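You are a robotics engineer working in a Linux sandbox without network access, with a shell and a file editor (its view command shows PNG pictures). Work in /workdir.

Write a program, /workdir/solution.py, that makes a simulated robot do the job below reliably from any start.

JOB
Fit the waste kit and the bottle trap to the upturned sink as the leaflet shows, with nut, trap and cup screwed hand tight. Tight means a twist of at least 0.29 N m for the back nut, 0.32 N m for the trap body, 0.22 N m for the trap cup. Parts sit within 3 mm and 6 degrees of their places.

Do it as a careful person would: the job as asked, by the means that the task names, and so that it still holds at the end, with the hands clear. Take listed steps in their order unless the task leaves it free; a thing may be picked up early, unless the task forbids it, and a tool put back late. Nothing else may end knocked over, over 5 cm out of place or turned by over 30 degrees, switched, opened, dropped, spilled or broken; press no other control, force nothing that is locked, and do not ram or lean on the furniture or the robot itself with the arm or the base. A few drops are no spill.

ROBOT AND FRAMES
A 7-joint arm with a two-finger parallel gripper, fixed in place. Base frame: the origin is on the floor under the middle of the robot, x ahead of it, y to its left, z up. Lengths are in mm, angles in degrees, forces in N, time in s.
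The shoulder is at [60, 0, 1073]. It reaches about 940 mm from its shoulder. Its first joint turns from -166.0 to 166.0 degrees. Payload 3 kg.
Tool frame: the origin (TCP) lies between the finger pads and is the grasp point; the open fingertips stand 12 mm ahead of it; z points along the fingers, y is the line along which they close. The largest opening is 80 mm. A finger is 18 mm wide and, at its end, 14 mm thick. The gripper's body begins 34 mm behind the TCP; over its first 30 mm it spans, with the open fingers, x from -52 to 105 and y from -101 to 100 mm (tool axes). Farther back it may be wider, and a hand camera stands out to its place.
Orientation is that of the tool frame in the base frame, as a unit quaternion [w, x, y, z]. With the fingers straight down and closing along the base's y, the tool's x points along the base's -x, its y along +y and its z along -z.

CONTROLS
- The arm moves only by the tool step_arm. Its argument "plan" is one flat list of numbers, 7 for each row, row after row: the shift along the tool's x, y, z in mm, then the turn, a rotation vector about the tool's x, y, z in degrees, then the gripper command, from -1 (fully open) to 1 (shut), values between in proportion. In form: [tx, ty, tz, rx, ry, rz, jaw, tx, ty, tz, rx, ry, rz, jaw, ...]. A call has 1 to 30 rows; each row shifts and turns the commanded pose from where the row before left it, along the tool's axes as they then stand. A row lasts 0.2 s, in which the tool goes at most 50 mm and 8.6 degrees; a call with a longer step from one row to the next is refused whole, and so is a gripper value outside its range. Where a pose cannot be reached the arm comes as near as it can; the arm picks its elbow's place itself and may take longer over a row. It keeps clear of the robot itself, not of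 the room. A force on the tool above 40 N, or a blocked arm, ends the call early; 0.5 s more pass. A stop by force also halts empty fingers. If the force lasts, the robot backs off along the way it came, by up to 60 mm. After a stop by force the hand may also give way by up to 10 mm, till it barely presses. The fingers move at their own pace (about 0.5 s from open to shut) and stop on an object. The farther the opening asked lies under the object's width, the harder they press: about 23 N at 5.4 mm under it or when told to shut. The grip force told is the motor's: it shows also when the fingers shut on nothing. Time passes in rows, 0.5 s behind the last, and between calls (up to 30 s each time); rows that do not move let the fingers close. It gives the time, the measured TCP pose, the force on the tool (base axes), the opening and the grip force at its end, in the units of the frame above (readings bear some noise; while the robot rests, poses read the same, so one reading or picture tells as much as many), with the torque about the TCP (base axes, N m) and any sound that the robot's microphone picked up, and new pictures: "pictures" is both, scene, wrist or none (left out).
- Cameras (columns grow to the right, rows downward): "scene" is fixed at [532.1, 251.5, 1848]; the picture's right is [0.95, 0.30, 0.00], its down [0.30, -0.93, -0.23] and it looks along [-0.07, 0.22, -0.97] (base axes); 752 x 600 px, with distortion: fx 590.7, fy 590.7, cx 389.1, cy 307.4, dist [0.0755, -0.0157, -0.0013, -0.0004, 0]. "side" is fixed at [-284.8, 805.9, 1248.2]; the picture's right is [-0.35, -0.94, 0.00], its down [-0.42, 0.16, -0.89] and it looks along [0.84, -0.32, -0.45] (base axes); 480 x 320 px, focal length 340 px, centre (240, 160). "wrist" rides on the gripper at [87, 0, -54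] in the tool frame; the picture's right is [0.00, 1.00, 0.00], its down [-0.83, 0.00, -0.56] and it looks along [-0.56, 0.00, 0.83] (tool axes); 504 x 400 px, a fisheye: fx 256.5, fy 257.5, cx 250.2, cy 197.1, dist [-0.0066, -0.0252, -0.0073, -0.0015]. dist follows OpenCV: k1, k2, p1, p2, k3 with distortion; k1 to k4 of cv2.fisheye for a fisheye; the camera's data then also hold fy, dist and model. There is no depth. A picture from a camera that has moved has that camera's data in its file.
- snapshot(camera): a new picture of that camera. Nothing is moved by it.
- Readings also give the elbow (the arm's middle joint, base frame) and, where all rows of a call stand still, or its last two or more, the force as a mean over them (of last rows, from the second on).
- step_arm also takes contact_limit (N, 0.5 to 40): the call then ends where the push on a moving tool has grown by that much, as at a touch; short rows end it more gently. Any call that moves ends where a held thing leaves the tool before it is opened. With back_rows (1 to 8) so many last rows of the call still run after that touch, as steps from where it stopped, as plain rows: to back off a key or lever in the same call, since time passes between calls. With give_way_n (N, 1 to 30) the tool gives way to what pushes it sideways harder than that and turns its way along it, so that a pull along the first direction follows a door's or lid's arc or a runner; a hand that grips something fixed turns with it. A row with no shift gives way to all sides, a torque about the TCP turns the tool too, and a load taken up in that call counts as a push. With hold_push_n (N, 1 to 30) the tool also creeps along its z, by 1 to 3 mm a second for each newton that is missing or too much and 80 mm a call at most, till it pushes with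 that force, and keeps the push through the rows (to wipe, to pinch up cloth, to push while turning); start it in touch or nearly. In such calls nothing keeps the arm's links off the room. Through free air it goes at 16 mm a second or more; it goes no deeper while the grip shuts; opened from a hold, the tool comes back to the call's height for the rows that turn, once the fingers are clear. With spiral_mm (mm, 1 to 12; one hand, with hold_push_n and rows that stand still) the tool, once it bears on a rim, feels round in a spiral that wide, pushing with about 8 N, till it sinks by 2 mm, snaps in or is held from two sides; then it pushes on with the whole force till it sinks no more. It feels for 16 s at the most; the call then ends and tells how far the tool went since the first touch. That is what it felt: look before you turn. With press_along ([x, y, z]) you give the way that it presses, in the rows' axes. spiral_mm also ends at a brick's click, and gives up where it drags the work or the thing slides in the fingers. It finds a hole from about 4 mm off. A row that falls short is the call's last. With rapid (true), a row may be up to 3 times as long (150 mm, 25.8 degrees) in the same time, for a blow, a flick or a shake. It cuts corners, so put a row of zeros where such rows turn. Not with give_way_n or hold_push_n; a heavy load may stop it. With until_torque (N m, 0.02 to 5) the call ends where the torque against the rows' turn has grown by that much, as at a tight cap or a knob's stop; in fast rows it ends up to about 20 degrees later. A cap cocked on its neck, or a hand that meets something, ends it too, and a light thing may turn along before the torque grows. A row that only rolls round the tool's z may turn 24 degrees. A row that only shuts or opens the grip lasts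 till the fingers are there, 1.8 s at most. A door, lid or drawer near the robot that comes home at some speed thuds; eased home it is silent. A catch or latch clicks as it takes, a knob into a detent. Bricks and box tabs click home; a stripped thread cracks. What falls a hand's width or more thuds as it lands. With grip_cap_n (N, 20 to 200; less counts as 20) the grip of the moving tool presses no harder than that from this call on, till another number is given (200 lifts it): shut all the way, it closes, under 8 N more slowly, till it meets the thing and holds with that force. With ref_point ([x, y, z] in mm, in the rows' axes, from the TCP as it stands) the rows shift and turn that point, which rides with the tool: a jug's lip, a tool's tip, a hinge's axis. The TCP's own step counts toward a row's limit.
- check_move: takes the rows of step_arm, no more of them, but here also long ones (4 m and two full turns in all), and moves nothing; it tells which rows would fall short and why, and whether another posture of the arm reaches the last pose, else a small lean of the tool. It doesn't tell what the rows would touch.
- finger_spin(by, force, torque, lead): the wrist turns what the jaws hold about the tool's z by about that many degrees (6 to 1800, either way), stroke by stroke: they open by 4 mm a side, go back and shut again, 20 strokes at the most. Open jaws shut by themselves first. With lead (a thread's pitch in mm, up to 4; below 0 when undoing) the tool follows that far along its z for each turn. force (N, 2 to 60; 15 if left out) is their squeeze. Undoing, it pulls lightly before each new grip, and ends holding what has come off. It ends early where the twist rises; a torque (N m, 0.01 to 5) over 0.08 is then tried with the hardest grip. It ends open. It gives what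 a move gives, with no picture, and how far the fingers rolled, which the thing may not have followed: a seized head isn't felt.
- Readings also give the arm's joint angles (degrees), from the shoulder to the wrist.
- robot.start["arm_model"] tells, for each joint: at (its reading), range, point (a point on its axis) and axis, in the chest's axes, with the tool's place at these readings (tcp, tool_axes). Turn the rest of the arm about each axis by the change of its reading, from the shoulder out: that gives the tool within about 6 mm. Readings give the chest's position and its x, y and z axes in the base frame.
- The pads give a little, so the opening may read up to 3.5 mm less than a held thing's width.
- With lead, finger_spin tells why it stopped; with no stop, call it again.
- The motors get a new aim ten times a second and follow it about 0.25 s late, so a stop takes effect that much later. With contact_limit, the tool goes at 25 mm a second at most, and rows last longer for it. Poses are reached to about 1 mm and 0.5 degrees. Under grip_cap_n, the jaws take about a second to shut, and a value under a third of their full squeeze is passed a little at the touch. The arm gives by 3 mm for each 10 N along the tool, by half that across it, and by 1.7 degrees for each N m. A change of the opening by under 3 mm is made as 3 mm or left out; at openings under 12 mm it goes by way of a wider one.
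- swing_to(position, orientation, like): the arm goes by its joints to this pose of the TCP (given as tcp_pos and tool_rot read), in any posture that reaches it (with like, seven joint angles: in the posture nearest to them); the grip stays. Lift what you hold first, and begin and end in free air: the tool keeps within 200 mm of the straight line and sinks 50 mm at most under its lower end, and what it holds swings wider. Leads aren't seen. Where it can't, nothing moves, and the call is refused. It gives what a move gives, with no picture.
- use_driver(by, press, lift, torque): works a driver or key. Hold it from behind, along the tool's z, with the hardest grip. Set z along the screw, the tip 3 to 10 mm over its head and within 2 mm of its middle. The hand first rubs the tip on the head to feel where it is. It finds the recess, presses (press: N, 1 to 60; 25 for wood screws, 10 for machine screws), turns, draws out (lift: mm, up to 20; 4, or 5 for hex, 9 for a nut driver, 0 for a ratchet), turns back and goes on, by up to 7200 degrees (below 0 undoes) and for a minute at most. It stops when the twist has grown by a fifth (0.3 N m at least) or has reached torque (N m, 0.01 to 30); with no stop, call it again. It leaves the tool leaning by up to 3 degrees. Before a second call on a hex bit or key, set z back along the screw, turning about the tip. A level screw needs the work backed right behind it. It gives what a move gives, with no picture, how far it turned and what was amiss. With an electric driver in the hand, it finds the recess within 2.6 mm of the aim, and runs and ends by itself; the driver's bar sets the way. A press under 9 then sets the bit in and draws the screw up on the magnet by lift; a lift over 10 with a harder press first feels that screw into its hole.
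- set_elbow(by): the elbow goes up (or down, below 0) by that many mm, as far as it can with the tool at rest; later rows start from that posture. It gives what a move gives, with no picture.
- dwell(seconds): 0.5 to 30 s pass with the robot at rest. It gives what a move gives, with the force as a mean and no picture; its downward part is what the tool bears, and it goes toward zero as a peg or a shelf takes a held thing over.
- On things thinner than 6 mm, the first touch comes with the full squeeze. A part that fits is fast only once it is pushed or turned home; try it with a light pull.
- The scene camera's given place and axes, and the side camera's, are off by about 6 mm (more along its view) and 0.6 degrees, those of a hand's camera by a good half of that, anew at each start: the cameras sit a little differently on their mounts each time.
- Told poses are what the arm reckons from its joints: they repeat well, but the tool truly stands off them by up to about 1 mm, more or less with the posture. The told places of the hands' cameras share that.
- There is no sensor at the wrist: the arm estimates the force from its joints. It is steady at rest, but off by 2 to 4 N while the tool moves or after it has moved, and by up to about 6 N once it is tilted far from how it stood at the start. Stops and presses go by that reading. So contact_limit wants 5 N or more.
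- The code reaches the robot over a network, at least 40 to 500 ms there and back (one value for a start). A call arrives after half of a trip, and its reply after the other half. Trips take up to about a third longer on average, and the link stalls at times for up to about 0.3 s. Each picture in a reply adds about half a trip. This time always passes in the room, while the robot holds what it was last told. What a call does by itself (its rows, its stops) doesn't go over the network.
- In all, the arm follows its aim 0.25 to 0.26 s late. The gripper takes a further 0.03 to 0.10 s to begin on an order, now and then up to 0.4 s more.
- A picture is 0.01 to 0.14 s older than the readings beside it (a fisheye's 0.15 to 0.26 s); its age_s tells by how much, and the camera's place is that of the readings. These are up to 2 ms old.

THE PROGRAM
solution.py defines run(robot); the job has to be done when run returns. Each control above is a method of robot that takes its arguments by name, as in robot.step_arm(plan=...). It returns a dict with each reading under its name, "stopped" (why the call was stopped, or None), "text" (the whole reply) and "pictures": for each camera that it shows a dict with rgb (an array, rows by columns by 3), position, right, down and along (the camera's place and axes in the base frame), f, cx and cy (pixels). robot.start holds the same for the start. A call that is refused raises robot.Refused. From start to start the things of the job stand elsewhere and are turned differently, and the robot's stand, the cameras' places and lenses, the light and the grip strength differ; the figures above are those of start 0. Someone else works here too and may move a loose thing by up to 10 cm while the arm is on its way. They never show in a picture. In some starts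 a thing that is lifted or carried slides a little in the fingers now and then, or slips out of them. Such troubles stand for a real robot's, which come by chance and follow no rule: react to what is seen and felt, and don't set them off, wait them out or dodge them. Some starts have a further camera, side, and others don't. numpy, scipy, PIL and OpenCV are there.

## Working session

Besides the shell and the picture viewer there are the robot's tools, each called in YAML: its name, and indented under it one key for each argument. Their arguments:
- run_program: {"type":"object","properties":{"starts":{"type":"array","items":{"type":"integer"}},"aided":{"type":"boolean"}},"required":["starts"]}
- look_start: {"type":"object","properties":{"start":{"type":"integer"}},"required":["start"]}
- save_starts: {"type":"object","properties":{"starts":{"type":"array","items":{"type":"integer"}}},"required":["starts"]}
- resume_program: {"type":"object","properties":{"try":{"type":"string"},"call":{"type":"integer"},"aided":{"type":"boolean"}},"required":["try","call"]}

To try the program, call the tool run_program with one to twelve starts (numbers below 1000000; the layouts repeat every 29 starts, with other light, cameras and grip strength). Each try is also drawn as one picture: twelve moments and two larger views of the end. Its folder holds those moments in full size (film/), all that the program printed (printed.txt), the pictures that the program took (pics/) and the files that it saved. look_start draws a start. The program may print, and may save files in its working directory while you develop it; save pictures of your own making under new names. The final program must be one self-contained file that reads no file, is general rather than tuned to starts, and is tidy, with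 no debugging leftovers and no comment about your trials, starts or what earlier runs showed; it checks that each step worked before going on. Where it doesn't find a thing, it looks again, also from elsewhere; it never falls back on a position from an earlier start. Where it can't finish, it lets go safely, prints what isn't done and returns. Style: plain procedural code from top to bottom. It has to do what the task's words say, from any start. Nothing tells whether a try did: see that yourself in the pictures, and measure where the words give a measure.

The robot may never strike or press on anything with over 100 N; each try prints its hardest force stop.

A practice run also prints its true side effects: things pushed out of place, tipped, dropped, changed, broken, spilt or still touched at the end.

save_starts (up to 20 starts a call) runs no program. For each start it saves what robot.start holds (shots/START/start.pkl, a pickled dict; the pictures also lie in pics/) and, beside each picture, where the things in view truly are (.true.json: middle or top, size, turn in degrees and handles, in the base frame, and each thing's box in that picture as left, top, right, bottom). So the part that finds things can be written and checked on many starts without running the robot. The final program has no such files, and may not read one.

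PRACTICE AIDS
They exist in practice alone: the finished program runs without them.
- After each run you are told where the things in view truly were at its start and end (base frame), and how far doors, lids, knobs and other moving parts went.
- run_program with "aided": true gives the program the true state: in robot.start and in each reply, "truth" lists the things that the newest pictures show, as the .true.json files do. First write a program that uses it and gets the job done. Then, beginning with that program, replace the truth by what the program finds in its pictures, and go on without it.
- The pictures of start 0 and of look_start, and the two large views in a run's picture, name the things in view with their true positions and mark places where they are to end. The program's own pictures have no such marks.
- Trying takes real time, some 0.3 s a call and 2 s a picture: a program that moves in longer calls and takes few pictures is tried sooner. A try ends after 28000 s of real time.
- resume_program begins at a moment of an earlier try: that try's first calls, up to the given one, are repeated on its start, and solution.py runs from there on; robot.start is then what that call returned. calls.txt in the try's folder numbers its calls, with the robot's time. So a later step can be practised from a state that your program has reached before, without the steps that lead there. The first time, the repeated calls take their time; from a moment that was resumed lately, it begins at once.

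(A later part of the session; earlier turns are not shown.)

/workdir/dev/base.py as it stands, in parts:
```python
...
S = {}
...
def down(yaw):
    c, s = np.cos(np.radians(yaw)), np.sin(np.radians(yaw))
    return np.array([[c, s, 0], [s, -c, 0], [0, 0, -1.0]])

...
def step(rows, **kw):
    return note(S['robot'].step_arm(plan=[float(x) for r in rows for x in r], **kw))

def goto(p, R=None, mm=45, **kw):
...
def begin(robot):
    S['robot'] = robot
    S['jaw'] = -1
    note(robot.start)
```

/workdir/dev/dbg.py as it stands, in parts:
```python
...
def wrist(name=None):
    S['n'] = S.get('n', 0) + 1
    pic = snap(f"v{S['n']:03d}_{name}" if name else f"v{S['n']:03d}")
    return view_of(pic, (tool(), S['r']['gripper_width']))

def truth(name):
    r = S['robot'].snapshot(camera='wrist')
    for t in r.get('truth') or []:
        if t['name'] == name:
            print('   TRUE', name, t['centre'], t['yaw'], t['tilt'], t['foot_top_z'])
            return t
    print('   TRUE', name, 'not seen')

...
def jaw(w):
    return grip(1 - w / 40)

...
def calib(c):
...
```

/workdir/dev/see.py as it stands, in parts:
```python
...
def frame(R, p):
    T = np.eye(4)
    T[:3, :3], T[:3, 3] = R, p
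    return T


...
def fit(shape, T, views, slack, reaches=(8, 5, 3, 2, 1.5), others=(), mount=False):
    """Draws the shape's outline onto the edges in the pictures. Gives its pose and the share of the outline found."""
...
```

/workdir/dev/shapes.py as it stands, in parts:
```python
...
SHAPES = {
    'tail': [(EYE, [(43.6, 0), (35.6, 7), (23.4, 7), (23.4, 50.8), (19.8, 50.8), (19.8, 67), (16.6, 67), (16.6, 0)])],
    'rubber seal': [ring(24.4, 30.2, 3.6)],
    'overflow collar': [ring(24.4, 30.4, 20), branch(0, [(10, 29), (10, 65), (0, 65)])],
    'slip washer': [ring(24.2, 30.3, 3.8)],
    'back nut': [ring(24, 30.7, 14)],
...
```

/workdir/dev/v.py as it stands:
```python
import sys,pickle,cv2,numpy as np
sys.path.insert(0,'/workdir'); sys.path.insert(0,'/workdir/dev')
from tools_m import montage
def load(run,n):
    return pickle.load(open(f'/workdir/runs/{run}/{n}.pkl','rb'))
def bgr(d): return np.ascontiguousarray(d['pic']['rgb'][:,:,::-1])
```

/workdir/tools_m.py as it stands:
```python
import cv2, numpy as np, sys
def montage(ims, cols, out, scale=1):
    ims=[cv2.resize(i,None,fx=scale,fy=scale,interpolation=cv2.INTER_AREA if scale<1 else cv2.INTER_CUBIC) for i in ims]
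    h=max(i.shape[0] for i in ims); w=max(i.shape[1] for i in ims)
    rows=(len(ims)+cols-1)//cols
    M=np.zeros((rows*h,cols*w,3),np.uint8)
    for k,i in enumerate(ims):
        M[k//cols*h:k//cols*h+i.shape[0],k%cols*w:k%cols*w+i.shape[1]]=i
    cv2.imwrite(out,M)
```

run_program:
  starts: [6]
  aided: true

```text
start 6: the program ran to its end; ended at 165 s after 157 calls; force stops 3, the hardest at 84 N; side effects: ws nut is still touched; picture: runs/007_start6/film.png
truly, at the start (base frame, mm): rubber seal middle [219.0, 587.0, 762.0], turned -45.0 degrees; overflow collar middle [222.0, 817.0, 762.0], turned -158.0 degrees; slip washer middle [290.0, 658.0, 762.0], turned -45.0 degrees; dip tube middle [691.0, 160.0, 789.0], turned -57.0 degrees; cup seal middle [580.0, 227.0, 762.0], turned -45.0 degrees; back nut middle [147.0, 710.0, 759.0], turned 45.0 degrees; trap body middle [748.0, 269.0, 780.0], turned -164.0 degrees; trap cup middle [605.0, 128.0, 777.0], turned 52.0 degrees; upturned sink middle [462.0, 472.0, 835.0], turned -45.0 degrees; sink kit board middle [438.0, 453.0, 750.0], turned -45.0 degrees
truly, at the end (base frame, mm): rubber seal middle [224.0, 584.0, 762.0], turned -44.0 degrees; overflow collar middle [222.0, 817.0, 762.0], turned -158.0 degrees; slip washer middle [448.0, 484.0, 897.0], turned 11.0 degrees; dip tube middle [692.0, 160.0, 789.0], turned -57.0 degrees; cup seal middle [580.0, 226.0, 762.0], turned -45.0 degrees; back nut middle [450.0, 486.0, 930.0], turned 45.0 degrees; trap body middle [748.0, 268.0, 780.0], turned -164.0 degrees; trap cup middle [605.0, 128.0, 777.0], turned 52.0 degrees; upturned sink middle [466.0, 467.0, 835.0], turned -45.0 degrees; sink kit board middle [438.0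, 453.0, 750.0], turned -45.0 degrees; sink leaflet middle [608.0, 738.0, 873.0], turned -38.0 degrees
the jaws are shut, and hold nothing']
   TRUE back nut [450.0, 485.0, 930.0] 47.0 63 [899.0, 961.0]
spin t 149.7 p [460.0, 476.0, 941.9] F [-0.6, -0.5, 0.9] T [0.0, -0.14, -0.12] w 0.0 17.0 j [45.4, 20.8, 4.8, 110.5, -1.7, 48.4, 6.0] stop the jaws are shut, and hold nothing
['mean force: [-0.71, -0.43, 0.79]', 'stops so far: 3, the hardest at 84 N', 'fingers rolled: 0.0', 'strokes: 0', 'stopped: the jaws are shut, and hold nothing']
   TRUE back nut [450.0, 485.0, 930.0] 47.0 63 [899.0, 961.0]
spin t 152.6 p [460.0, 476.0, 941.9] F [-0.9, -0.4, 0.9] T [-0.02, -0.16, -0.12] w 0.0 16.8 j [45.4, 20.8, 4.8, 110.5, -1.7, 48.4, 6.0] stop the jaws are shut, and hold nothing
['mean force: [-0.7, -0.42, 0.81]', 'stops so far: 3, the hardest at 84 N', 'fingers rolled: 0.0', 'strokes: 0', 'stopped: the jaws are shut, and hold nothing']
   TRUE back nut [450.0, 485.0, 930.0] 46.0 63 [899.0, 961.0]
spin t 155.4 p [460.0, 476.0, 941.9] F [-0.7, -0.3, 0.7] T [-0.04, -0.17, -0.11] w 0.0 17.6 j [45.4, 20.8, 4.8, 110.5, -1.7, 48.4, 6.0] stop the jaws are shut, and hold nothing
['mean force: [-0.71, -0.39, 0.84]', 'stops so far: 3, the hardest at 84 N', 'fingers rolled: 0.0', 'strokes: 0', 'stopped: the jaws are shut, and hold nothing']
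   TRUE back nut [450.0, 485.0, 930.0] 46.0 63 [899.0, 961.0]
spin t 158.2 p [460.0, 476.0, 941.9] F [-0.7, -0.4, 0.8] T [-0.01, -0.16, -0.12] w 0.0 16.7 j [45.4, 20.8, 4.8, 110.5, -1.7, 48.4, 6.0] stop the jaws are shut, and hold nothing
['mean force: [-0.72, -0.4, 0.85]', 'stops so far: 3, the hardest at 84 N', 'fingers rolled: 0.0', 'strokes: 0', 'stopped: the jaws are shut, and hold nothing']
   TRUE back nut [450.0, 485.0, 930.0] 46.0 63 [899.0, 961.0]
spin t 161.1 p [460.0, 476.0, 941.9] F [-0.6, -0.4, 0.8] T [0.0, -0.16, -0.12] w 0.0 17.1 j [45.4, 20.8, 4.8, 110.5, -1.7, 48.4, 6.0] stop the jaws are shut, and hold nothing
['mean force: [-0.72, -0.41, 0.86]', 'stops so far: 3, the hardest at 84 N', 'fingers rolled: 0.0', 'strokes: 0', 'stopped: the jaws are shut, and hold nothing']
   TRUE back nut [450.0, 486.0, 930.0] 45.0 63 [899.0, 961.0]
spin t 163.9 p [460.0, 476.0, 941.9] F [-0.8, -0.4, 0.8] T [-0.03, -0.18, -0.11] w 0.0 17.3 j [45.4, 20.8, 4.8, 110.5, -1.7, 48.4, 6.0] stop the jaws are shut, and hold nothing
['mean force: [-0.73, -0.44, 0.83]', 'stops so far: 3, the hardest at 84 N', 'fingers rolled: 0.0', 'strokes: 0', 'stopped: the jaws are shut, and hold nothing']
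   TRUE back nut [450.0, 486.0, 930.0] 45.0 63 [899.0, 961.0]
```

```bash
cd /workdir; R=$(ls runs | tail -1); echo $R; cat runs/$R/printed.txt | sed 's/ j \[[^]]*\]//' | cut -c1-330 | head -64
```

```text
007_start6
tail [459.44 474.05 852.01] z [-0. -0.  1.] yaw -0.0 0.7607260726072608 [-3.18 -4.08  1.21 -0.28  0.01  0.04]
over t 20.6 p [219.1, 586.3, 810.8] F [-0.1, 0.4, 1.2] T [-0.03, 0.0, -0.15] w 80.2 0.1 stop None
rubber seal [219.88 587.84 762.18] z [-0. -0.  1.] yaw -45.0 0.7192982456140351
   fine 4 [0.32 0.06 0.22] [0.   0.   0.03]
grip t 27.8 p [220.2, 587.9, 768.4] F [-0.5, -0.7, 0.8] T [0.02, -0.05, -0.04] w 57.0 1.3 stop None
held [-0.12  1.46  6.05] z [-0.022  0.004 -1.   ] yaw -90.0 0.3096774193548387 expected [0.27 0.19 6.22] z [ 0. -0. -1.] yaw -90.0
   fine 3 [ 0.21  0.27 -0.25] [-0.04  0.11 -0.33]
above [459.87 474.63 934.72] z [ 0.022 -0.007  1.   ] yaw -45.4 0.3051948051948052 [459.38 473.7  852.04] z [-0. -0.  1.] yaw 0.0 0.8442028985507246
   fine 4 [0.21 0.07 0.15] [0.36 0.03 0.18]
around t 41.5 p [460.6, 473.0, 924.2] F [0.3, -0.3, -0.6] T [-0.08, -0.12, -0.2] w 58.1 0.0 stop None
down t 44.2 p [460.4, 473.5, 887.0] F [0.1, -0.4, 2.4] T [0.1, -0.06, -0.04] w 58.1 0.0 stop None
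["joints allow a turn about the tool's z of: [150.0, -250.0]"]
   TRUE rubber seal [224.0, 584.0, 762.0] -44.0 0 [760.0, 764.0]
open t 46.1 p [460.3, 473.4, 887.1] F [-0.2, -0.5, 2.4] T [0.11, -0.09, -0.03] w 69.9 0.1 stop None
   TRUE rubber seal [224.0, 584.0, 762.0] -44.0 0 [760.0, 764.0]
over t 53.1 p [238.7, 782.9, 937.8] F [0.8, 0.2, 0.4] T [-0.04, 0.07, -0.14] w 69.9 0.0 stop None
overflow collar [238.58 823.01 761.96] z [0. 0. 1.] yaw -158.5 0.8577777777777778
   fine 5 [ -1.78 -34.51 108.84] [ 0.16 -0.2  -0.21]
grip t 61.8 p [236.8, 788.5, 881.9] F [-0.3, -0.4, 0.8] T [-0.04, -0.1, -0.23] w 0.0 15.5 stop None
held [-13.95  30.05 120.16] z [-0.     0.004 -1.   ] yaw -2.4 0.15486725663716813 expected [-13.95  31.24 119.94] z [-0.004  0.001 -1.   ] yaw 0.3
   fine 1 [-0.06 -0.43  0.04] [-0.21  0.09 -0.03]
above [459.08 473.19 935.16] z [-0.023  0.008  1.   ] yaw -43.0 0.19555555555555557 [459.8  474.03 852.02] z [-0. -0.  1.] yaw -0.0 0.85625
   fine 5 [ 0.44 -0.63 -0.46] [0.04 0.11 0.23]
around t 75.5 p [491.0, 484.8, 1041.7] F [-1.2, -0.7, 2.2] T [0.02, -0.15, 0.02] w 0.0 15.3 stop None
down t 78.6 p [489.5, 486.1, 997.3] F [0.2, -1.1, 1.3] T [0.08, 0.01, -0.11] w 0.0 15.1 stop None
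["joints allow a turn about the tool's z of: [210.0, -130.0]"]
   TRUE overflow collar [222.0, 817.0, 762.0] -158.0 0 [752.0, 772.0]
open t 80.6 p [490.3, 485.9, 997.5] F [-0.8, -0.9, 0.7] T [0.0, -0.06, -0.24] w 70.7 0.0 stop None
   TRUE overflow collar [222.0, 817.0, 762.0] -158.0 0 [752.0, 772.0]
over t 88.0 p [288.1, 657.9, 812.1] F [-0.8, -0.6, 0.1] T [-0.04, -0.12, -0.22] w 70.7 0.1 stop None
slip washer [289.55 657.12 761.89] z [0. 0. 1.] yaw -45.0 0.7869822485207101
   fine 5 [-0.05 -0.22 -0.39] [0.02 0.26 0.28]
grip t 95.7 p [289.7, 656.5, 767.7] F [-4.2, 5.1, 5.4] T [-0.61, -0.53, -0.01] w 60.8 4.9 stop None
held [-0.49 -0.08  5.16] z [ 0.006  0.005 -1.   ] yaw -89.7 0.8169934640522876 expected [-0.21  0.1   5.61] z [ 0.003  0.003 -1.   ] yaw -89.7
   fine 2 [ 0.16 -0.16 -0.16] [-0.11 -0.04  0.03]
above [459.52 473.08 934.88] z [-0.002  0.012  1.   ] yaw -45.3 0.7419354838709677 [459.01 473.92 852.02] z [-0.  0.  1.] yaw -0.0 0.23443223443223443
   fine 5 [-0.44  0.04 -0.56] [-0.11 -0.04  0.03]
around t 108.8 p [458.6, 473.8, 922.6] F [5.8, -6.8, 2.8] T [0.05, -0.04, -0.11] w 60.8 4.6 stop None
down t 110.4 p [458.5, 473.4, 914.2] F [1.8, -4.6, 0.3] T [0.06, 0.02, -0.26] w 59.3 1.8 stop stopped in row 4: the force on the tool changed by as much as was asked; the commanded pose now lies on the row's line, as far along as the tool got
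["joints allow a turn about the tool's z of: [120.0, -250.0]", 'stops so far: 3, the hardest at 84 N', "stopped in row 4: the force on the tool changed by as much as was asked; the commanded pose now lies on the row's line, as far along as the tool got"]
   TRUE slip washer [461.0, 472.0, 909.0] -42.0 42 [885.0, 932.0]
open t 111.9 p [455.7, 476.1, 916.1] F [-0.1, -1.5, 0.4] T [0.11, -0.08, -0.18] w 70.3 0.0 stop None
   TRUE slip washer [461.0, 472.0, 909.0] -42.0 42 [885.0, 932.0]
over t 118.7 p [146.6, 710.0, 810.1] F [-0.3, 0.2, 1.0] T [0.07, -0.17, -0.01] w 70.3 0.1 stop None
back nut [146.85 709.52 759.1 ] z [-0. -0.  1.] yaw 45.0 0.7428571428571429
   fine 0 [ 0.25 -0.22 -0.3 ] [-0.04  0.11  0.39]
grip t 122.8 p [147.4, 709.6, 766.8] F [0.0, 0.2, 1.4] T [-0.09, 0.03, -0.08] w 61.2 22.2 stop None
held [0.26 0.05 7.82] z [ 0.    -0.008 -1.   ] yaw -179.6 0.6496815286624203 expected [0.   0.33 7.7 ] z [ 0.002  0.001 -1.   ] yaw -179.6
   fine 5 [ 0.14 -0.8  -0.02] [0.06 0.15 0.03]
above [459.45 473.12 934.43] z [0.008 0.002 1.   ] yaw 44.6 0.5294117647058824 [460.86 473.49 852.01] z [-0. -0.  1.] yaw -0.0 0.2127659574468085
   fine 5 [ 0.14 -0.7   0.58] [ 0.04 -0.11 -0.08]
around t 140.3 p [459.8, 473.5, 926.4] F [0.8, -0.3, -8.9] T [-0.03, -0.13, -0.08] w 51.7 22.5 stop None
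down t 141.6 p [459.4, 473.5, 927.8] F [-1.6, -1.0, -9.8] T [-0.02, -0.03, -0.1] w 51.7 22.2 stop stopped in row 3: the force on the tool changed by as much as was asked; the commanded pose now lies on the row's line, as far along as the tool got
["joints allow a turn about the tool's z of: [120.0, -250.0]", 'stops so far: 3, the hardest at 84 N', "stopped in row 3: the force on the tool changed by as much as was asked; the commanded pose now lies on the row's line, as far along as the tool got"]
   TRUE back nut [463.0, 471.0, 932.0] 45.0 24 [912.0, 952.0]
spin t 144.1 p [460.2, 476.1, 942.2] F [-0.6, -0.5, 0.5] T [0.0, -0.15, -0.12] w 0.0 17.1 stop the grip shut on nothing
['mean force: [-2.38, 1.86, 2.74]', 'stops so far: 3, the hardest at 84 N', 'fingers rolled: 0.0', 'strokes: 0', 'stopped: the grip shut on nothing']
   TRUE back nut [450.0, 485.0, 930.0] 47.0 63 [899.0, 962.0]
spin t 146.9 p [460.0, 476.0, 941.9] F [-0.7, -0.5, 0.8] T [0.0, -0.16, -0.13] w 0.0 16.5 stop the jaws are shut, and hold nothing
['mean force: [-0.73, -0.44, 0.8]', 'stops so far: 3, the hardest at 84 N', 'fingers rolled: 0.0', 'strokes: 0', 'stopped: the jaws are shut, and hold nothing']
   TRUE back nut [450.0, 485.0, 930.0] 47.0 63 [899.0, 961.0]
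spin t 149.7 p [460.0, 476.0, 941.9] F [-0.6, -0.5, 0.9] T [0.0, -0.14, -0.12] w 0.0 17.0 stop the jaws are shut, and hold nothing
['mean force: [-0.71, -0.43, 0.79]', 'stops so far: 3, the hardest at 84 N', 'fingers rolled: 0.0', 'strokes: 0', 'stopped: the jaws are shut, and hold nothing']
   TRUE back nut [450.0, 485.0, 930.0] 47.0 63 [899.0, 961.0]
```

```bash
cd /workdir; R=007_start6; ls runs/$R/*.pkl | xargs -n1 basename | tr '\n' ' '; sed -n 85,112p runs/$R/calls.txt | tr '\n' ';'; python3 -c "
import sys,glob; sys.path.insert(0,'dev')
from v import *
fs=sorted(glob.glob('runs/$R/v*.pkl'))
montage([bgr(pickle.load(open(fs[i],'rb')))[110:370,90:410] for i in (4,5,6,14,15,16,17,18)],4,'tmp/a.png',1.5)
"
```

```text
v001_tail.pkl v002_tail.pkl v003_tail.pkl v004_tail.pkl v005_look.pkl v006_held.pkl v007_above.pkl v008_down.pkl v009_after.pkl v010_look.pkl v011_held.pkl v012_above.pkl v013_down.pkl v014_after.pkl v015_look.pkl v016_held.pkl v017_above.pkl v018_down.pkl v019_after.pkl v020_look.pkl v021_held.pkl v022_above.pkl v023_down.pkl v024_spun.pkl v025_spun.pkl v026_spun.pkl v027_spun.pkl v028_spun.pkl v029_spun.pkl v030_spun.pkl v031_spun.pkl 85 95.7 s step_arm;86 96.6 s step_arm;87 96.8 s snapshot;88 98.4 s step_arm;89 100.1 s step_arm;90 101.0 s step_arm;91 102.0 s step_arm;92 102.9 s step_arm;93 103.1 s snapshot;94 104.1 s step_arm;95 105.0 s step_arm;96 106.1 s step_arm;97 107.0 s step_arm;98 107.9 s step_arm;99 108.8 s step_arm;100 110.4 s step_arm;101 110.6 s snapshot;102 110.9 s snapshot;103 111.9 s step_arm;104 112.8 s step_arm;105 113.0 s snapshot;106 113.3 s snapshot;107 114.5 s step_arm;108 117.0 s step_arm;109 118.7 s step_arm;110 118.9 s snapshot;111 120.1 s step_arm;112 121.2 s step_arm;
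```

View /workdir/tmp/a.png

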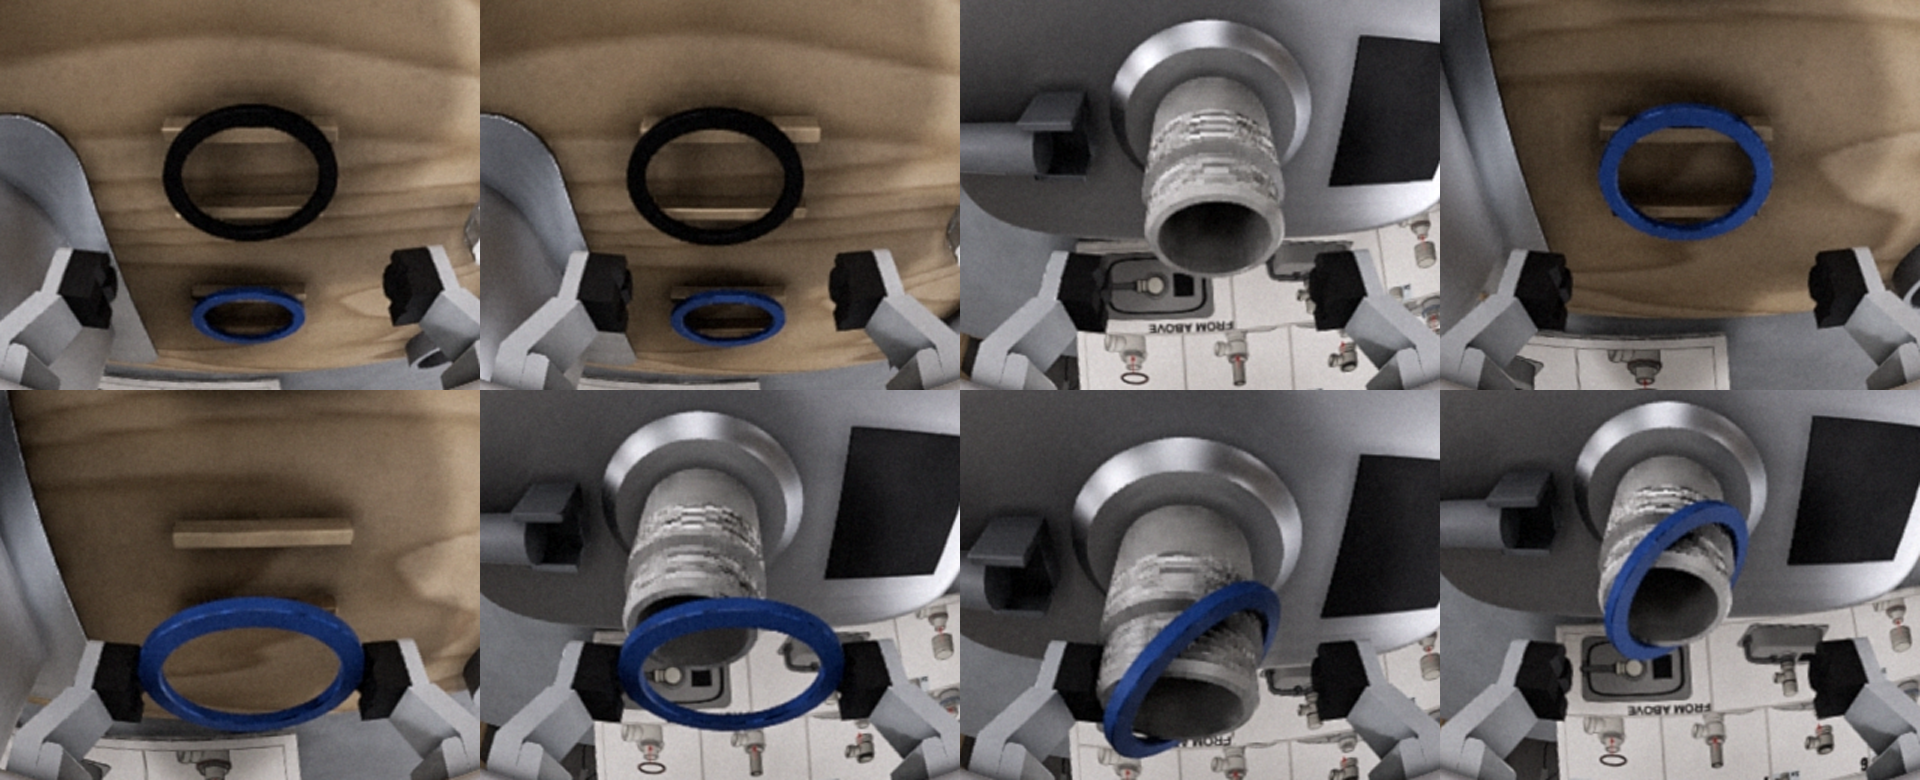

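View /workdir/runs/007_start6/film.png

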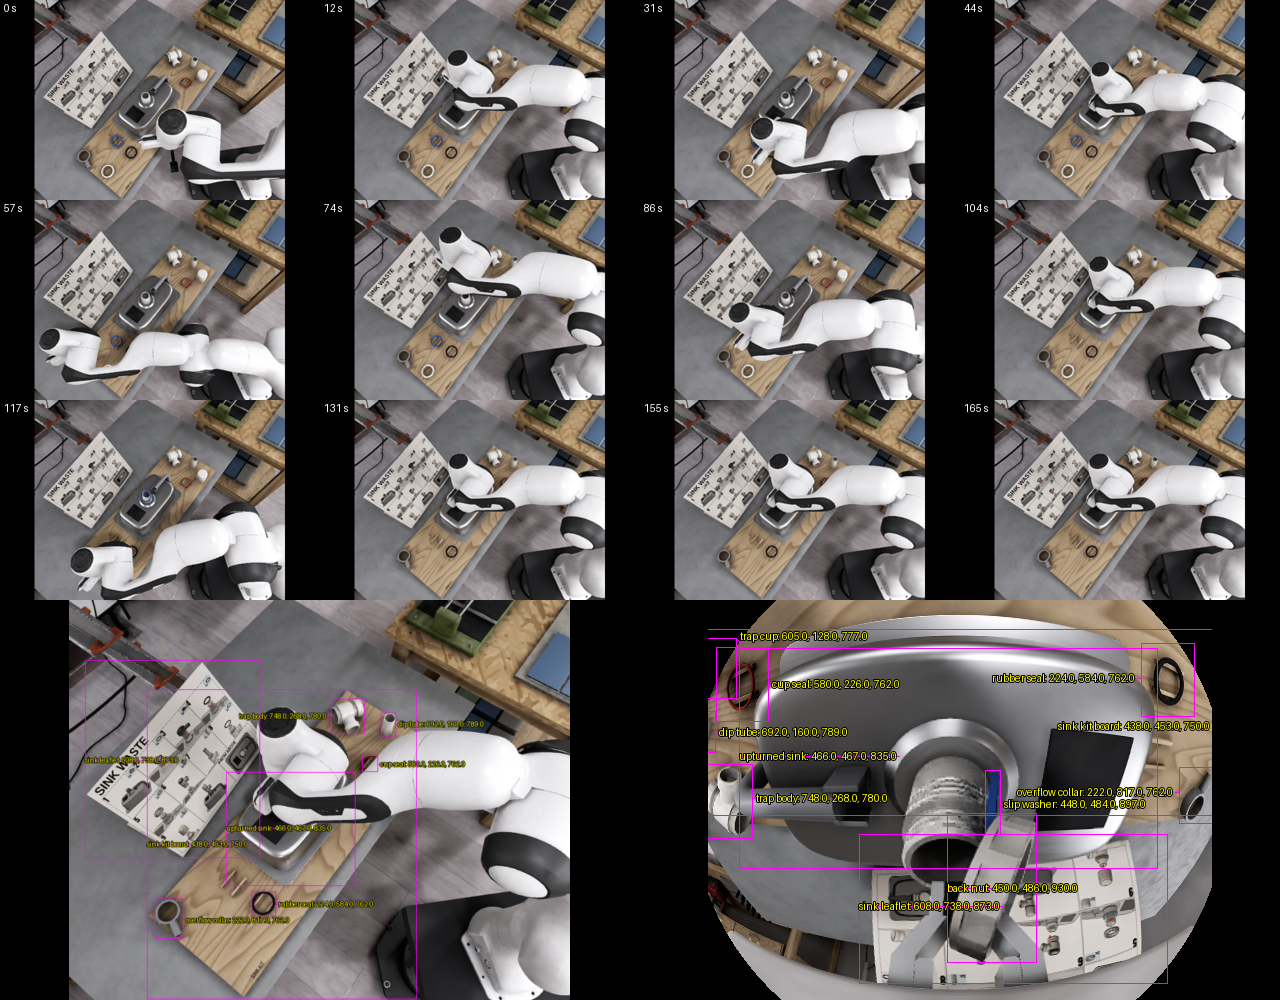

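```bash
cd /workdir
grep -h -A3 '"upturned sink"\|"sink kit board"' shots/2/pics/000_scene.true.json | python3 -c "
import sys,json
for t in json.load(sys.stdin)['things']:
    if 'sink' in t['name']: print(t)"
cat > dev/e5.py <<'E'

def run(robot):
    np.set_printoptions(suppress=True, linewidth=200)
    begin(robot); S['mount'] = np.zeros(6)
    T = {t['name']: t for t in robot.start['truth']}
    c = np.array([459.5, 474, 852.])
    tail = calib(c); c = tail[:3, 3]
    print([t for t in robot.snapshot(camera='wrist')['truth'] if 'leaf' in t['name']])
    for n, yaw in (('rubber seal', 135), ('cup seal', 315)):
        p = np.array(T[n]['centre']); R = down(yaw)
        goto([S['p'][0], S['p'][1], 1000]); goto([p[0], p[1], 1000], R)
        for w, ahead in ((59, 6), (58, 6), (57, 6), (55, 6), (59, 3), (58, 3), (58, 8)):
            goto(p + [0, 0, 50], R)
            P, q = fit(SHAPES[n], frame(np.eye(3), p), [wrist('look')], [5, 5, .3, .1, .1, 3]); p = P[:3, 3]
            jaw(74)
            goto(P[:3, 3] + [0, 0, ahead], R); goto(P[:3, 3] + [0, 0, ahead], R); p0 = S['p']
            jaw(65); jaw(w); a = (S['r']['gripper_width'], S['r']['grasp_force'])
            step([[0] * 6 + [S['jaw']]] * 3); b = (S['r']['gripper_width'], S['r']['grasp_force'])
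            goto(S['p'] + [0, 0, 30], mm=10); d = (S['r']['gripper_width'], S['r']['grasp_force'])
            print(n, w, ahead, p.round(1), a, b, d)
            t = truth(n)
            goto(S['p'] + [0, 0, 150]); goto(S['p'] + [0, 0, -150])
            t = truth(n); print('   ', S['p'], S['r']['gripper_width'], S['r']['grasp_force']); wrist('held')
            if t['centre'][2] > 770:
                goto(p0 + [0, 0, 0.5], mm=10)
            jaw(74)
E
cat dev/base.py dev/shapes.py dev/see.py dev/dbg.py dev/e5.py > solution.py
```

```text
{'name': 'upturned sink', 'centre': [391.0, 401.0, 835.0], 'size': [377.0, 228.0, 167.0], 'yaw': -45.0, 'tilt': 0, 'foot_top_z': [752.0, 919.0], 'box': [286, 234, 462, 413]}
{'name': 'sink kit board', 'centre': [368.0, 382.0, 750.0], 'size': [880.0, 320.0, 20.0], 'yaw': -45.0, 'tilt': 0, 'foot_top_z': [740.0, 760.0], 'box': [168, 135, 539, 527]}
```

run_program:
  starts: [6]
  aided: true

```text
start 6: the program ran to its end; ended at 227 s after 225 calls; force stops 0; side effects: none; picture: runs/008_start6/film.png
truly, at the start (base frame, mm): rubber seal middle [219.0, 587.0, 762.0], turned -45.0 degrees; overflow collar middle [222.0, 817.0, 762.0], turned -158.0 degrees; slip washer middle [290.0, 658.0, 762.0], turned -45.0 degrees; dip tube middle [691.0, 160.0, 789.0], turned -57.0 degrees; cup seal middle [580.0, 227.0, 762.0], turned -45.0 degrees; back nut middle [147.0, 710.0, 759.0], turned 45.0 degrees; trap body middle [748.0, 269.0, 780.0], turned -164.0 degrees; trap cup middle [605.0, 128.0, 777.0], turned 52.0 degrees; upturned sink middle [462.0, 472.0, 835.0], turned -45.0 degrees; sink kit board middle [438.0, 453.0, 750.0], turned -45.0 degrees
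truly, at the end (base frame, mm): rubber seal middle [215.0, 581.0, 762.0], turned -52.0 degrees; overflow collar middle [222.0, 817.0, 762.0], turned -158.0 degrees; slip washer middle [290.0, 658.0, 762.0], turned -45.0 degrees; dip tube middle [691.0, 160.0, 789.0], turned -57.0 degrees; cup seal middle [558.0, 216.0, 758.0], turned -64.0 degrees; back nut middle [147.0, 710.0, 759.0], turned 45.0 degrees; trap body middle [748.0, 268.0, 780.0], turned -164.0 degrees; trap cup middle [605.0, 128.0, 777.0], turned 52.0 degrees; upturned sink middle [462.0, 472.0, 835.0], turned -45.0 degrees; sink kit board middle [438.0, 453.0, 750.0], turned -45.0 degrees
.9] (55.5, 1.8) (55.5, 2.0) (55.5, 1.5)
   TRUE rubber seal [221.0, 589.0, 790.0] -51.0 0 [788.0, 792.0]
   TRUE rubber seal [220.0, 590.0, 762.0] -58.0 0 [760.0, 764.0]
    [222.1 588.6 798. ] 54.7 0.1
rubber seal 59 3 [220.3 590.2 761.8] (58.9, 0.3) (59.3, 1.4) (59.3, 1.2)
   TRUE rubber seal [220.0, 590.0, 792.0] -58.0 0 [790.0, 794.0]
   TRUE rubber seal [220.0, 591.0, 790.0] -58.0 0 [788.0, 792.0]
    [220.4 591.  794.3] 59.3 1.8
rubber seal 58 3 [221.3 590.  761.8] (58.1, 0.9) (58.1, 0.9) (58.1, 1.3)
   TRUE rubber seal [221.0, 590.0, 789.0] -57.0 0 [787.0, 791.0]
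   TRUE rubber seal [218.0, 585.0, 762.0] -51.0 0 [760.0, 764.0]
    [220.9 589.5 794.3] 57.8 0.0
rubber seal 58 8 [222.6 589.3 761.8] (57.8, 0.4) (57.8, 0.0) (57.8, 0.0)
   TRUE rubber seal [215.0, 581.0, 762.0] -52.0 0 [760.0, 764.0]
   TRUE rubber seal [215.0, 581.0, 762.0] -52.0 0 [760.0, 764.0]
    [223.1 589.2 800.1] 57.8 0.1
cup seal 59 6 [579.3 226.5 762. ] (59.7, 2.2) (59.3, 1.4) (58.9, 0.1)
   TRUE cup seal [580.0, 228.0, 762.0] -45.0 0 [760.0, 764.0]
   TRUE cup seal [580.0, 228.0, 762.0] -45.0 0 [760.0, 764.0]
    [580.2 226.  798.2] 58.5 0.0
cup seal 58 6 [580.3 227.5 762.1] (58.1, 0.6) (58.1, 0.8) (57.8, 0.0)
   TRUE cup seal [581.0, 229.0, 762.0] -46.0 0 [760.0, 764.0]
   TRUE cup seal [581.0, 229.0, 762.0] -46.0 0 [760.0, 764.0]
    [581.3 227.7 798.4] 57.8 0.1
cup seal 57 6 [581.1 229.1 762.1] (57.0, 1.4) (57.4, 1.8) (56.6, 0.1)
   TRUE cup seal [579.0, 227.0, 762.0] -49.0 0 [760.0, 764.0]
   TRUE cup seal [579.0, 227.0, 762.0] -49.0 0 [760.0, 764.0]
    [580.5 230.  798. ] 56.6 0.0
cup seal 55 6 [579.4 227.2 762.1] (55.5, 2.1) (55.5, 1.9) (54.7, 0.1)
   TRUE cup seal [579.0, 229.0, 762.0] -57.0 0 [760.0, 764.0]
   TRUE cup seal [579.0, 229.0, 762.0] -57.0 0 [760.0, 764.0]
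    [579.5 227.  798.1] 54.7 0.0
cup seal 59 3 [579.4 228.8 762.1] (58.9, 0.1) (58.9, 0.2) (59.3, 1.4)
   TRUE cup seal [579.0, 229.0, 789.0] -57.0 0 [787.0, 791.0]
   TRUE cup seal [577.0, 228.0, 762.0] -52.0 0 [760.0, 764.0]
    [579.8 229.2 795.7] 58.5 0.0
cup seal 58 3 [577.  228.  762.1] (58.1, 1.1) (58.1, 0.3) (58.5, 2.5)
   TRUE cup seal [577.0, 228.0, 790.0] -52.0 0 [788.0, 792.0]
   TRUE cup seal [558.0, 217.0, 758.0] -65.0 8 [750.0, 766.0]
    [575.7 228.2 796.3] 57.8 0.0
cup seal 58 8 [577.1 227.1 762.1] (57.8, 0.1) (57.8, 0.1) (57.8, 0.0)
   TRUE cup seal [558.0, 216.0, 758.0] -64.0 8 [750.0, 766.0]
   TRUE cup seal [558.0, 216.0, 758.0] -64.0 8 [750.0, 766.0]
    [576.6 226.9 798.9] 57.8 0.0
```

```bash
cd /workdir; R=$(ls runs | tail -1); echo $R; cat runs/$R/printed.txt | sed 's/ j \[[^]]*\]//' | cut -c1-330 | head -34
```

```text
008_start6
tail [459.78 473.93 852.01] z [ 0. -0.  1.] yaw -0.0 0.7320692497938994 [-2.95 -3.2   1.39 -0.05 -0.    0.03]
[{'name': 'sink leaflet', 'centre': [608.0, 738.0, 873.0], 'size': [420.0, 193.0, 265.0], 'yaw': -38.0, 'tilt': 0, 'foot_top_z': [740.0, 1005.0]}]
rubber seal 59 6 [218.6 586.9 761.9] (59.3, 1.8) (59.3, 1.5) (59.3, 1.1)
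   TRUE rubber seal [219.0, 587.0, 790.0] -45.0 0 [788.0, 792.0]
   TRUE rubber seal [219.0, 588.0, 762.0] -45.0 0 [760.0, 764.0]
    [218.3 586.7 797.5] 58.5 0.1
rubber seal 58 6 [218.8 588.3 761.8] (58.5, 1.9) (58.5, 1.3) (58.1, 1.3)
   TRUE rubber seal [219.0, 588.0, 788.0] -45.0 0 [786.0, 790.0]
   TRUE rubber seal [221.0, 589.0, 762.0] -46.0 0 [760.0, 764.0]
    [219.  588.8 797.8] 57.8 0.0
rubber seal 57 6 [221.3 589.7 761.8] (57.4, 1.4) (57.4, 1.4) (56.6, 0.0)
   TRUE rubber seal [222.0, 590.0, 762.0] -51.0 0 [760.0, 764.0]
   TRUE rubber seal [222.0, 590.0, 762.0] -51.0 0 [760.0, 764.0]
    [221.4 589.3 797.7] 56.6 0.0
rubber seal 55 6 [222.2 589.8 761.9] (55.5, 1.8) (55.5, 2.0) (55.5, 1.5)
   TRUE rubber seal [221.0, 589.0, 790.0] -51.0 0 [788.0, 792.0]
   TRUE rubber seal [220.0, 590.0, 762.0] -58.0 0 [760.0, 764.0]
    [222.1 588.6 798. ] 54.7 0.1
rubber seal 59 3 [220.3 590.2 761.8] (58.9, 0.3) (59.3, 1.4) (59.3, 1.2)
   TRUE rubber seal [220.0, 590.0, 792.0] -58.0 0 [790.0, 794.0]
   TRUE rubber seal [220.0, 591.0, 790.0] -58.0 0 [788.0, 792.0]
    [220.4 591.  794.3] 59.3 1.8
rubber seal 58 3 [221.3 590.  761.8] (58.1, 0.9) (58.1, 0.9) (58.1, 1.3)
   TRUE rubber seal [221.0, 590.0, 789.0] -57.0 0 [787.0, 791.0]
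   TRUE rubber seal [218.0, 585.0, 762.0] -51.0 0 [760.0, 764.0]
    [220.9 589.5 794.3] 57.8 0.0
rubber seal 58 8 [222.6 589.3 761.8] (57.8, 0.4) (57.8, 0.0) (57.8, 0.0)
   TRUE rubber seal [215.0, 581.0, 762.0] -52.0 0 [760.0, 764.0]
   TRUE rubber seal [215.0, 581.0, 762.0] -52.0 0 [760.0, 764.0]
    [223.1 589.2 800.1] 57.8 0.1
cup seal 59 6 [579.3 226.5 762. ] (59.7, 2.2) (59.3, 1.4) (58.9, 0.1)
   TRUE cup seal [580.0, 228.0, 762.0] -45.0 0 [760.0, 764.0]
   TRUE cup seal [580.0, 228.0, 762.0] -45.0 0 [760.0, 764.0]
    [580.2 226.  798.2] 58.5 0.0
```

```bash
cd /workdir; python3 -c "
import sys,glob; sys.path.insert(0,'dev')
from v import *
def g(im): return (255*(im/255.)**0.45).astype(np.uint8)
a=bgr(load('005_start22','tail2'))[255:345,90:180]; b=bgr(load('005_start22','tail2'))[255:345,325:415]
c=bgr(load('007_start6','v016_held'))[265:355,130:220]; d=bgr(load('007_start6','v017_above'))[265:355,295:385]
e=pickle.load(open('runs/006_start6/side.pkl','rb'))
montage([g(a),g(b),g(c),g(d)],4,'tmp/a.png',5)
montage([bgr(e)],1,'tmp/b.png',2)
"
```

```text
(no output)
```

View /workdir/tmp/a.png

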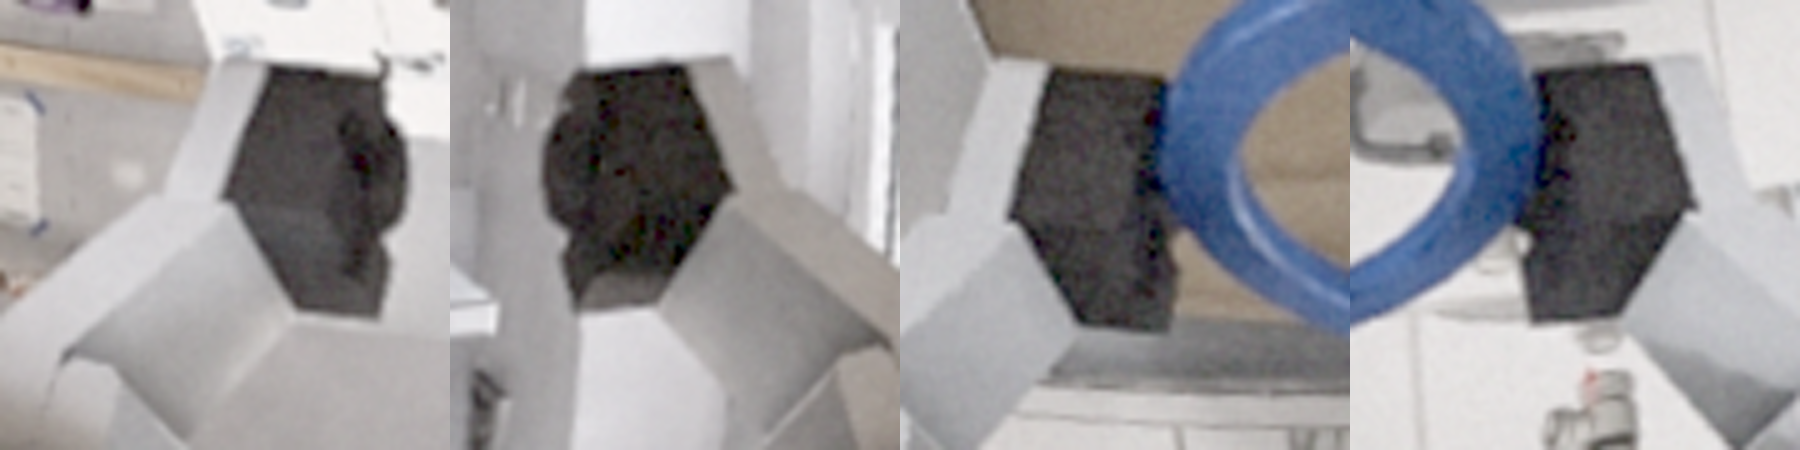

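View /workdir/tmp/b.png

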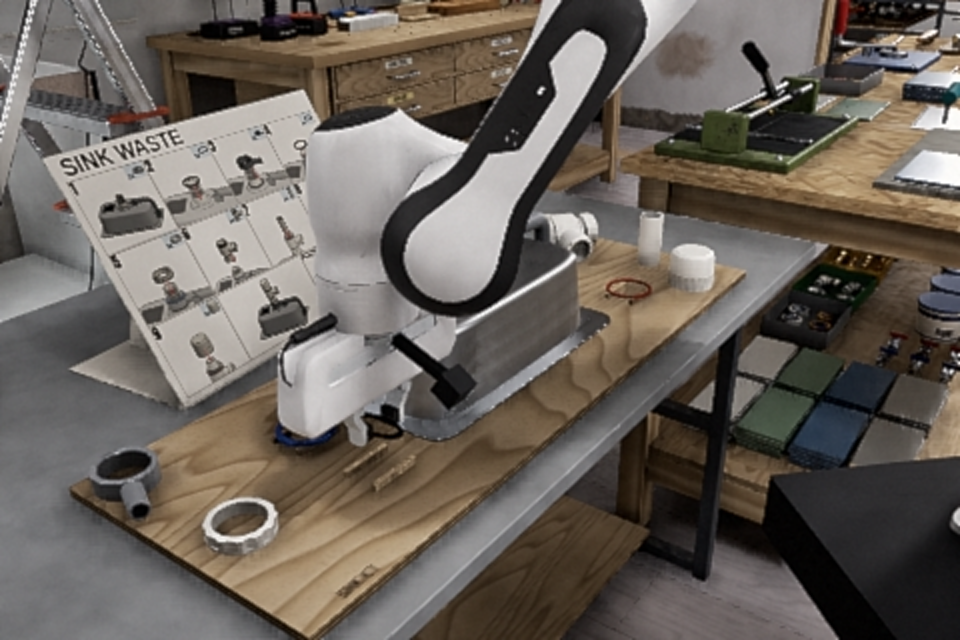

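```bash
cd /workdir
cat > dev/e5.py <<'E'

def tz(n):
    for t in S['robot'].snapshot(camera='wrist')['truth']:
        if t['name'] == n: return t

def run(robot):
    np.set_printoptions(suppress=True, linewidth=200)
    begin(robot); S['mount'] = np.zeros(6)
    T = {t['name']: t for t in robot.start['truth']}
    for n, yaw in (('rubber seal', 135), ('cup seal', 315)):
        p = np.array(T[n]['centre']); R = down(yaw)
        goto([S['p'][0], S['p'][1], 1000]); goto([p[0], p[1], 1000], R)
        for w, ahead in ((44, 3), (48, 3), (48, 6), (52, 3), (52, 6), (54, 3), (0, 4)):
            goto(p + [0, 0, 50], R)
            t = tz(n); p = np.array(t['centre'])
            g = p + [0, 0, ahead] + (R[:, 1] * 28 if w == 0 else 0)
            jaw(74 if w else 24)
            goto(g, R); goto(g, R); p0 = S['p']
            jaw(65 if w else 16); jaw(w); out = [(S['r']['gripper_width'], S['r']['grasp_force'])]
            wrist('grip')
            for dz, mm in ((30, 10), (150, 45), (-150, 45), (150, 45), (-150, 45)):
                goto(S['p'] + [0, 0, dz], mm=mm); t = tz(n)
                out.append((np.round(R.T @ (t['centre'] - S['p']), 1).tolist(), t['tilt'], S['r']['gripper_width'], S['r']['grasp_force']) if t else None)
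            print(n, w, ahead, *out)
            wrist('held')
            if t and t['centre'][2] > 770:
                goto(p0 + [0, 0, 0.5], mm=10)
            jaw(74 if w else 24)
        goto(S['p'] + [0, 0, 50])
E
cat dev/base.py dev/shapes.py dev/see.py dev/dbg.py dev/e5.py > solution.py
```

```text
(no output)
```

run_program:
  starts: [6]
  aided: true

```text
start 6: the program ran to its end; ended at 234 s after 288 calls; force stops 4, the hardest at 99 N; side effects: ws sink is still touched; picture: runs/009_start6/film.png
truly, at the start (base frame, mm): rubber seal middle [219.0, 587.0, 762.0], turned -45.0 degrees; overflow collar middle [222.0, 817.0, 762.0], turned -158.0 degrees; slip washer middle [290.0, 658.0, 762.0], turned -45.0 degrees; dip tube middle [691.0, 160.0, 789.0], turned -57.0 degrees; cup seal middle [580.0, 227.0, 762.0], turned -45.0 degrees; back nut middle [147.0, 710.0, 759.0], turned 45.0 degrees; trap body middle [748.0, 269.0, 780.0], turned -164.0 degrees; trap cup middle [605.0, 128.0, 777.0], turned 52.0 degrees; upturned sink middle [462.0, 472.0, 835.0], turned -45.0 degrees; sink kit board middle [438.0, 453.0, 750.0], turned -45.0 degrees
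truly, at the end (base frame, mm): rubber seal middle [218.0, 586.0, 762.0], turned -51.0 degrees; overflow collar middle [226.0, 820.0, 762.0], turned -159.0 degrees; slip washer middle [292.0, 661.0, 762.0], turned -45.0 degrees; dip tube middle [692.0, 161.0, 789.0], turned -57.0 degrees; cup seal middle [580.0, 228.0, 762.0], turned -45.0 degrees; back nut middle [150.0, 714.0, 759.0], turned 45.0 degrees; trap body middle [748.0, 269.0, 780.0], turned -164.0 degrees; trap cup middle [605.0, 129.0, 777.0], turned 52.0 degrees; upturned sink middle [472.0, 473.0, 835.0], turned -46.0 degrees; sink kit board middle [440.0, 455.0, 750.0], turned -45.0 degrees; sink leaflet middle [608.0, 738.0, 873.0], turned -38.0 degrees
6], 0, 47.5, 0.1)
rubber seal 48 6 (48.3, 1.1) ([-0.2, 1.6, 35.1], 0, 47.5, 0.1) ([-0.7, 2.7, 185.1], 0, 47.5, 0.1) ([0.4, 1.1, 35.3], 0, 47.5, 0.2) ([-0.4, 2.1, 185.8], 0, 47.5, 0.1) ([-0.4, 1.3, 35.9], 0, 47.5, 0.0)
rubber seal 52 3 (52.1, 1.8) ([0.6, -2.3, 33.3], 0, 51.7, 0.7) ([-0.0, -2.1, 183.6], 0, 51.7, 0.1) ([-0.1, -2.8, 32.5], 0, 51.7, 0.1) ([0.4, -2.1, 183.4], 0, 51.7, 0.0) ([0.6, -2.5, 33.4], 0, 51.7, 0.1)
rubber seal 52 6 (52.4, 1.9) ([0.3, -1.0, 35.8], 0, 51.7, 0.1) ([1.1, -1.8, 186.5], 0, 51.7, 0.2) ([0.3, -1.1, 35.7], 0, 51.7, 0.2) ([1.6, -1.4, 186.3], 0, 51.7, 0.0) ([0.1, -1.8, 35.8], 0, 51.7, 0.1)
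rubber seal 54 3 (54.0, 1.3) ([-0.2, 0.4, 11.0], 0, 54.3, 1.5) ([0.6, -1.6, 183.3], 0, 53.6, 0.1) ([1.3, -1.0, 33.3], 0, 53.6, 0.1) ([1.0, -1.1, 183.9], 0, 53.6, 0.1) ([0.6, -0.9, 32.8], 0, 53.6, 0.1)
rubber seal 0 4 (6.8, 22.3) ([0.3, -26.9, 2.4], 2, 6.8, 22.1) ([-0.3, -26.0, 1.8], 2, 6.8, 21.9) ([-0.5, -25.5, 2.4], 2, 6.8, 22.2) ([0.2, -26.2, 2.4], 2, 6.8, 21.6) ([-0.4, -26.7, 2.0], 2, 6.8, 22.0)
cup seal 44 3 (44.1, 0.1) ([369.8, 15.6, 237.5], 0, 44.1, 0.0) ([369.8, 15.6, 237.5], 0, 44.1, 0.1) ([369.8, 17.4, 102.2], 0, 43.7, 0.1) ([369.7, 19.1, 235.0], 0, 44.1, 0.1) ([368.9, 18.2, 102.1], 0, 44.1, 0.2)
cup seal 48 3 (48.6, 1.0) ([345.9, 16.4, 102.2], 0, 48.3, 0.0) ([345.6, 16.5, 105.3], 0, 48.3, 0.0) ([345.4, 18.7, 101.5], 0, 48.3, 0.0) ([345.4, 18.5, 101.6], 0, 48.3, 0.0) ([345.4, 19.9, 101.2], 0, 48.3, 0.2)
cup seal 48 6 (48.3, 0.0) ([345.6, 19.8, 101.4], 0, 48.3, 0.1) ([345.6, 19.8, 101.4], 0, 48.3, 0.0) ([345.6, 19.8, 101.4], 0, 48.3, 0.0) ([345.6, 19.7, 101.4], 0, 48.3, 0.1) ([345.6, 19.7, 101.4], 0, 48.3, 0.0)
cup seal 52 3 (52.4, 0.4) ([345.1, 20.2, 101.1], 0, 52.4, 0.0) ([345.1, 20.2, 101.1], 0, 52.4, 0.5) ([345.1, 20.2, 101.1], 0, 52.4, 0.1) ([345.1, 20.2, 101.1], 0, 52.4, 0.7) ([345.1, 20.2, 101.1], 0, 52.4, 0.2)
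cup seal 52 6 (52.4, 0.3) ([345.1, 20.7, 101.2], 0, 52.4, 0.3) ([345.1, 20.7, 101.2], 0, 52.4, 0.6) ([345.1, 20.7, 101.2], 0, 52.4, 1.1) ([345.1, 20.7, 101.2], 0, 52.4, 0.7) ([345.1, 20.7, 101.2], 0, 52.4, 1.2)
cup seal 54 3 (54.3, 0.8) ([345.1, 20.4, 101.3], 0, 54.3, 0.7) ([345.1, 20.4, 101.3], 0, 54.3, 0.3) ([345.1, 20.4, 101.3], 0, 54.3, 0.3) ([345.1, 20.4, 101.3], 0, 54.3, 1.1) ([345.1, 20.4, 101.3], 0, 54.3, 0.3)
cup seal 0 4 (0.0, 16.8) ([345.4, 19.6, 102.3], 0, 0.0, 16.7) ([345.4, 19.6, 102.3], 0, 0.0, 17.0) ([345.4, 19.6, 102.3], 0, 0.0, 17.1) ([345.4, 19.6, 102.3], 0, 0.0, 17.3) ([345.4, 19.6, 102.3], 0, 0.0, 17.2)
```

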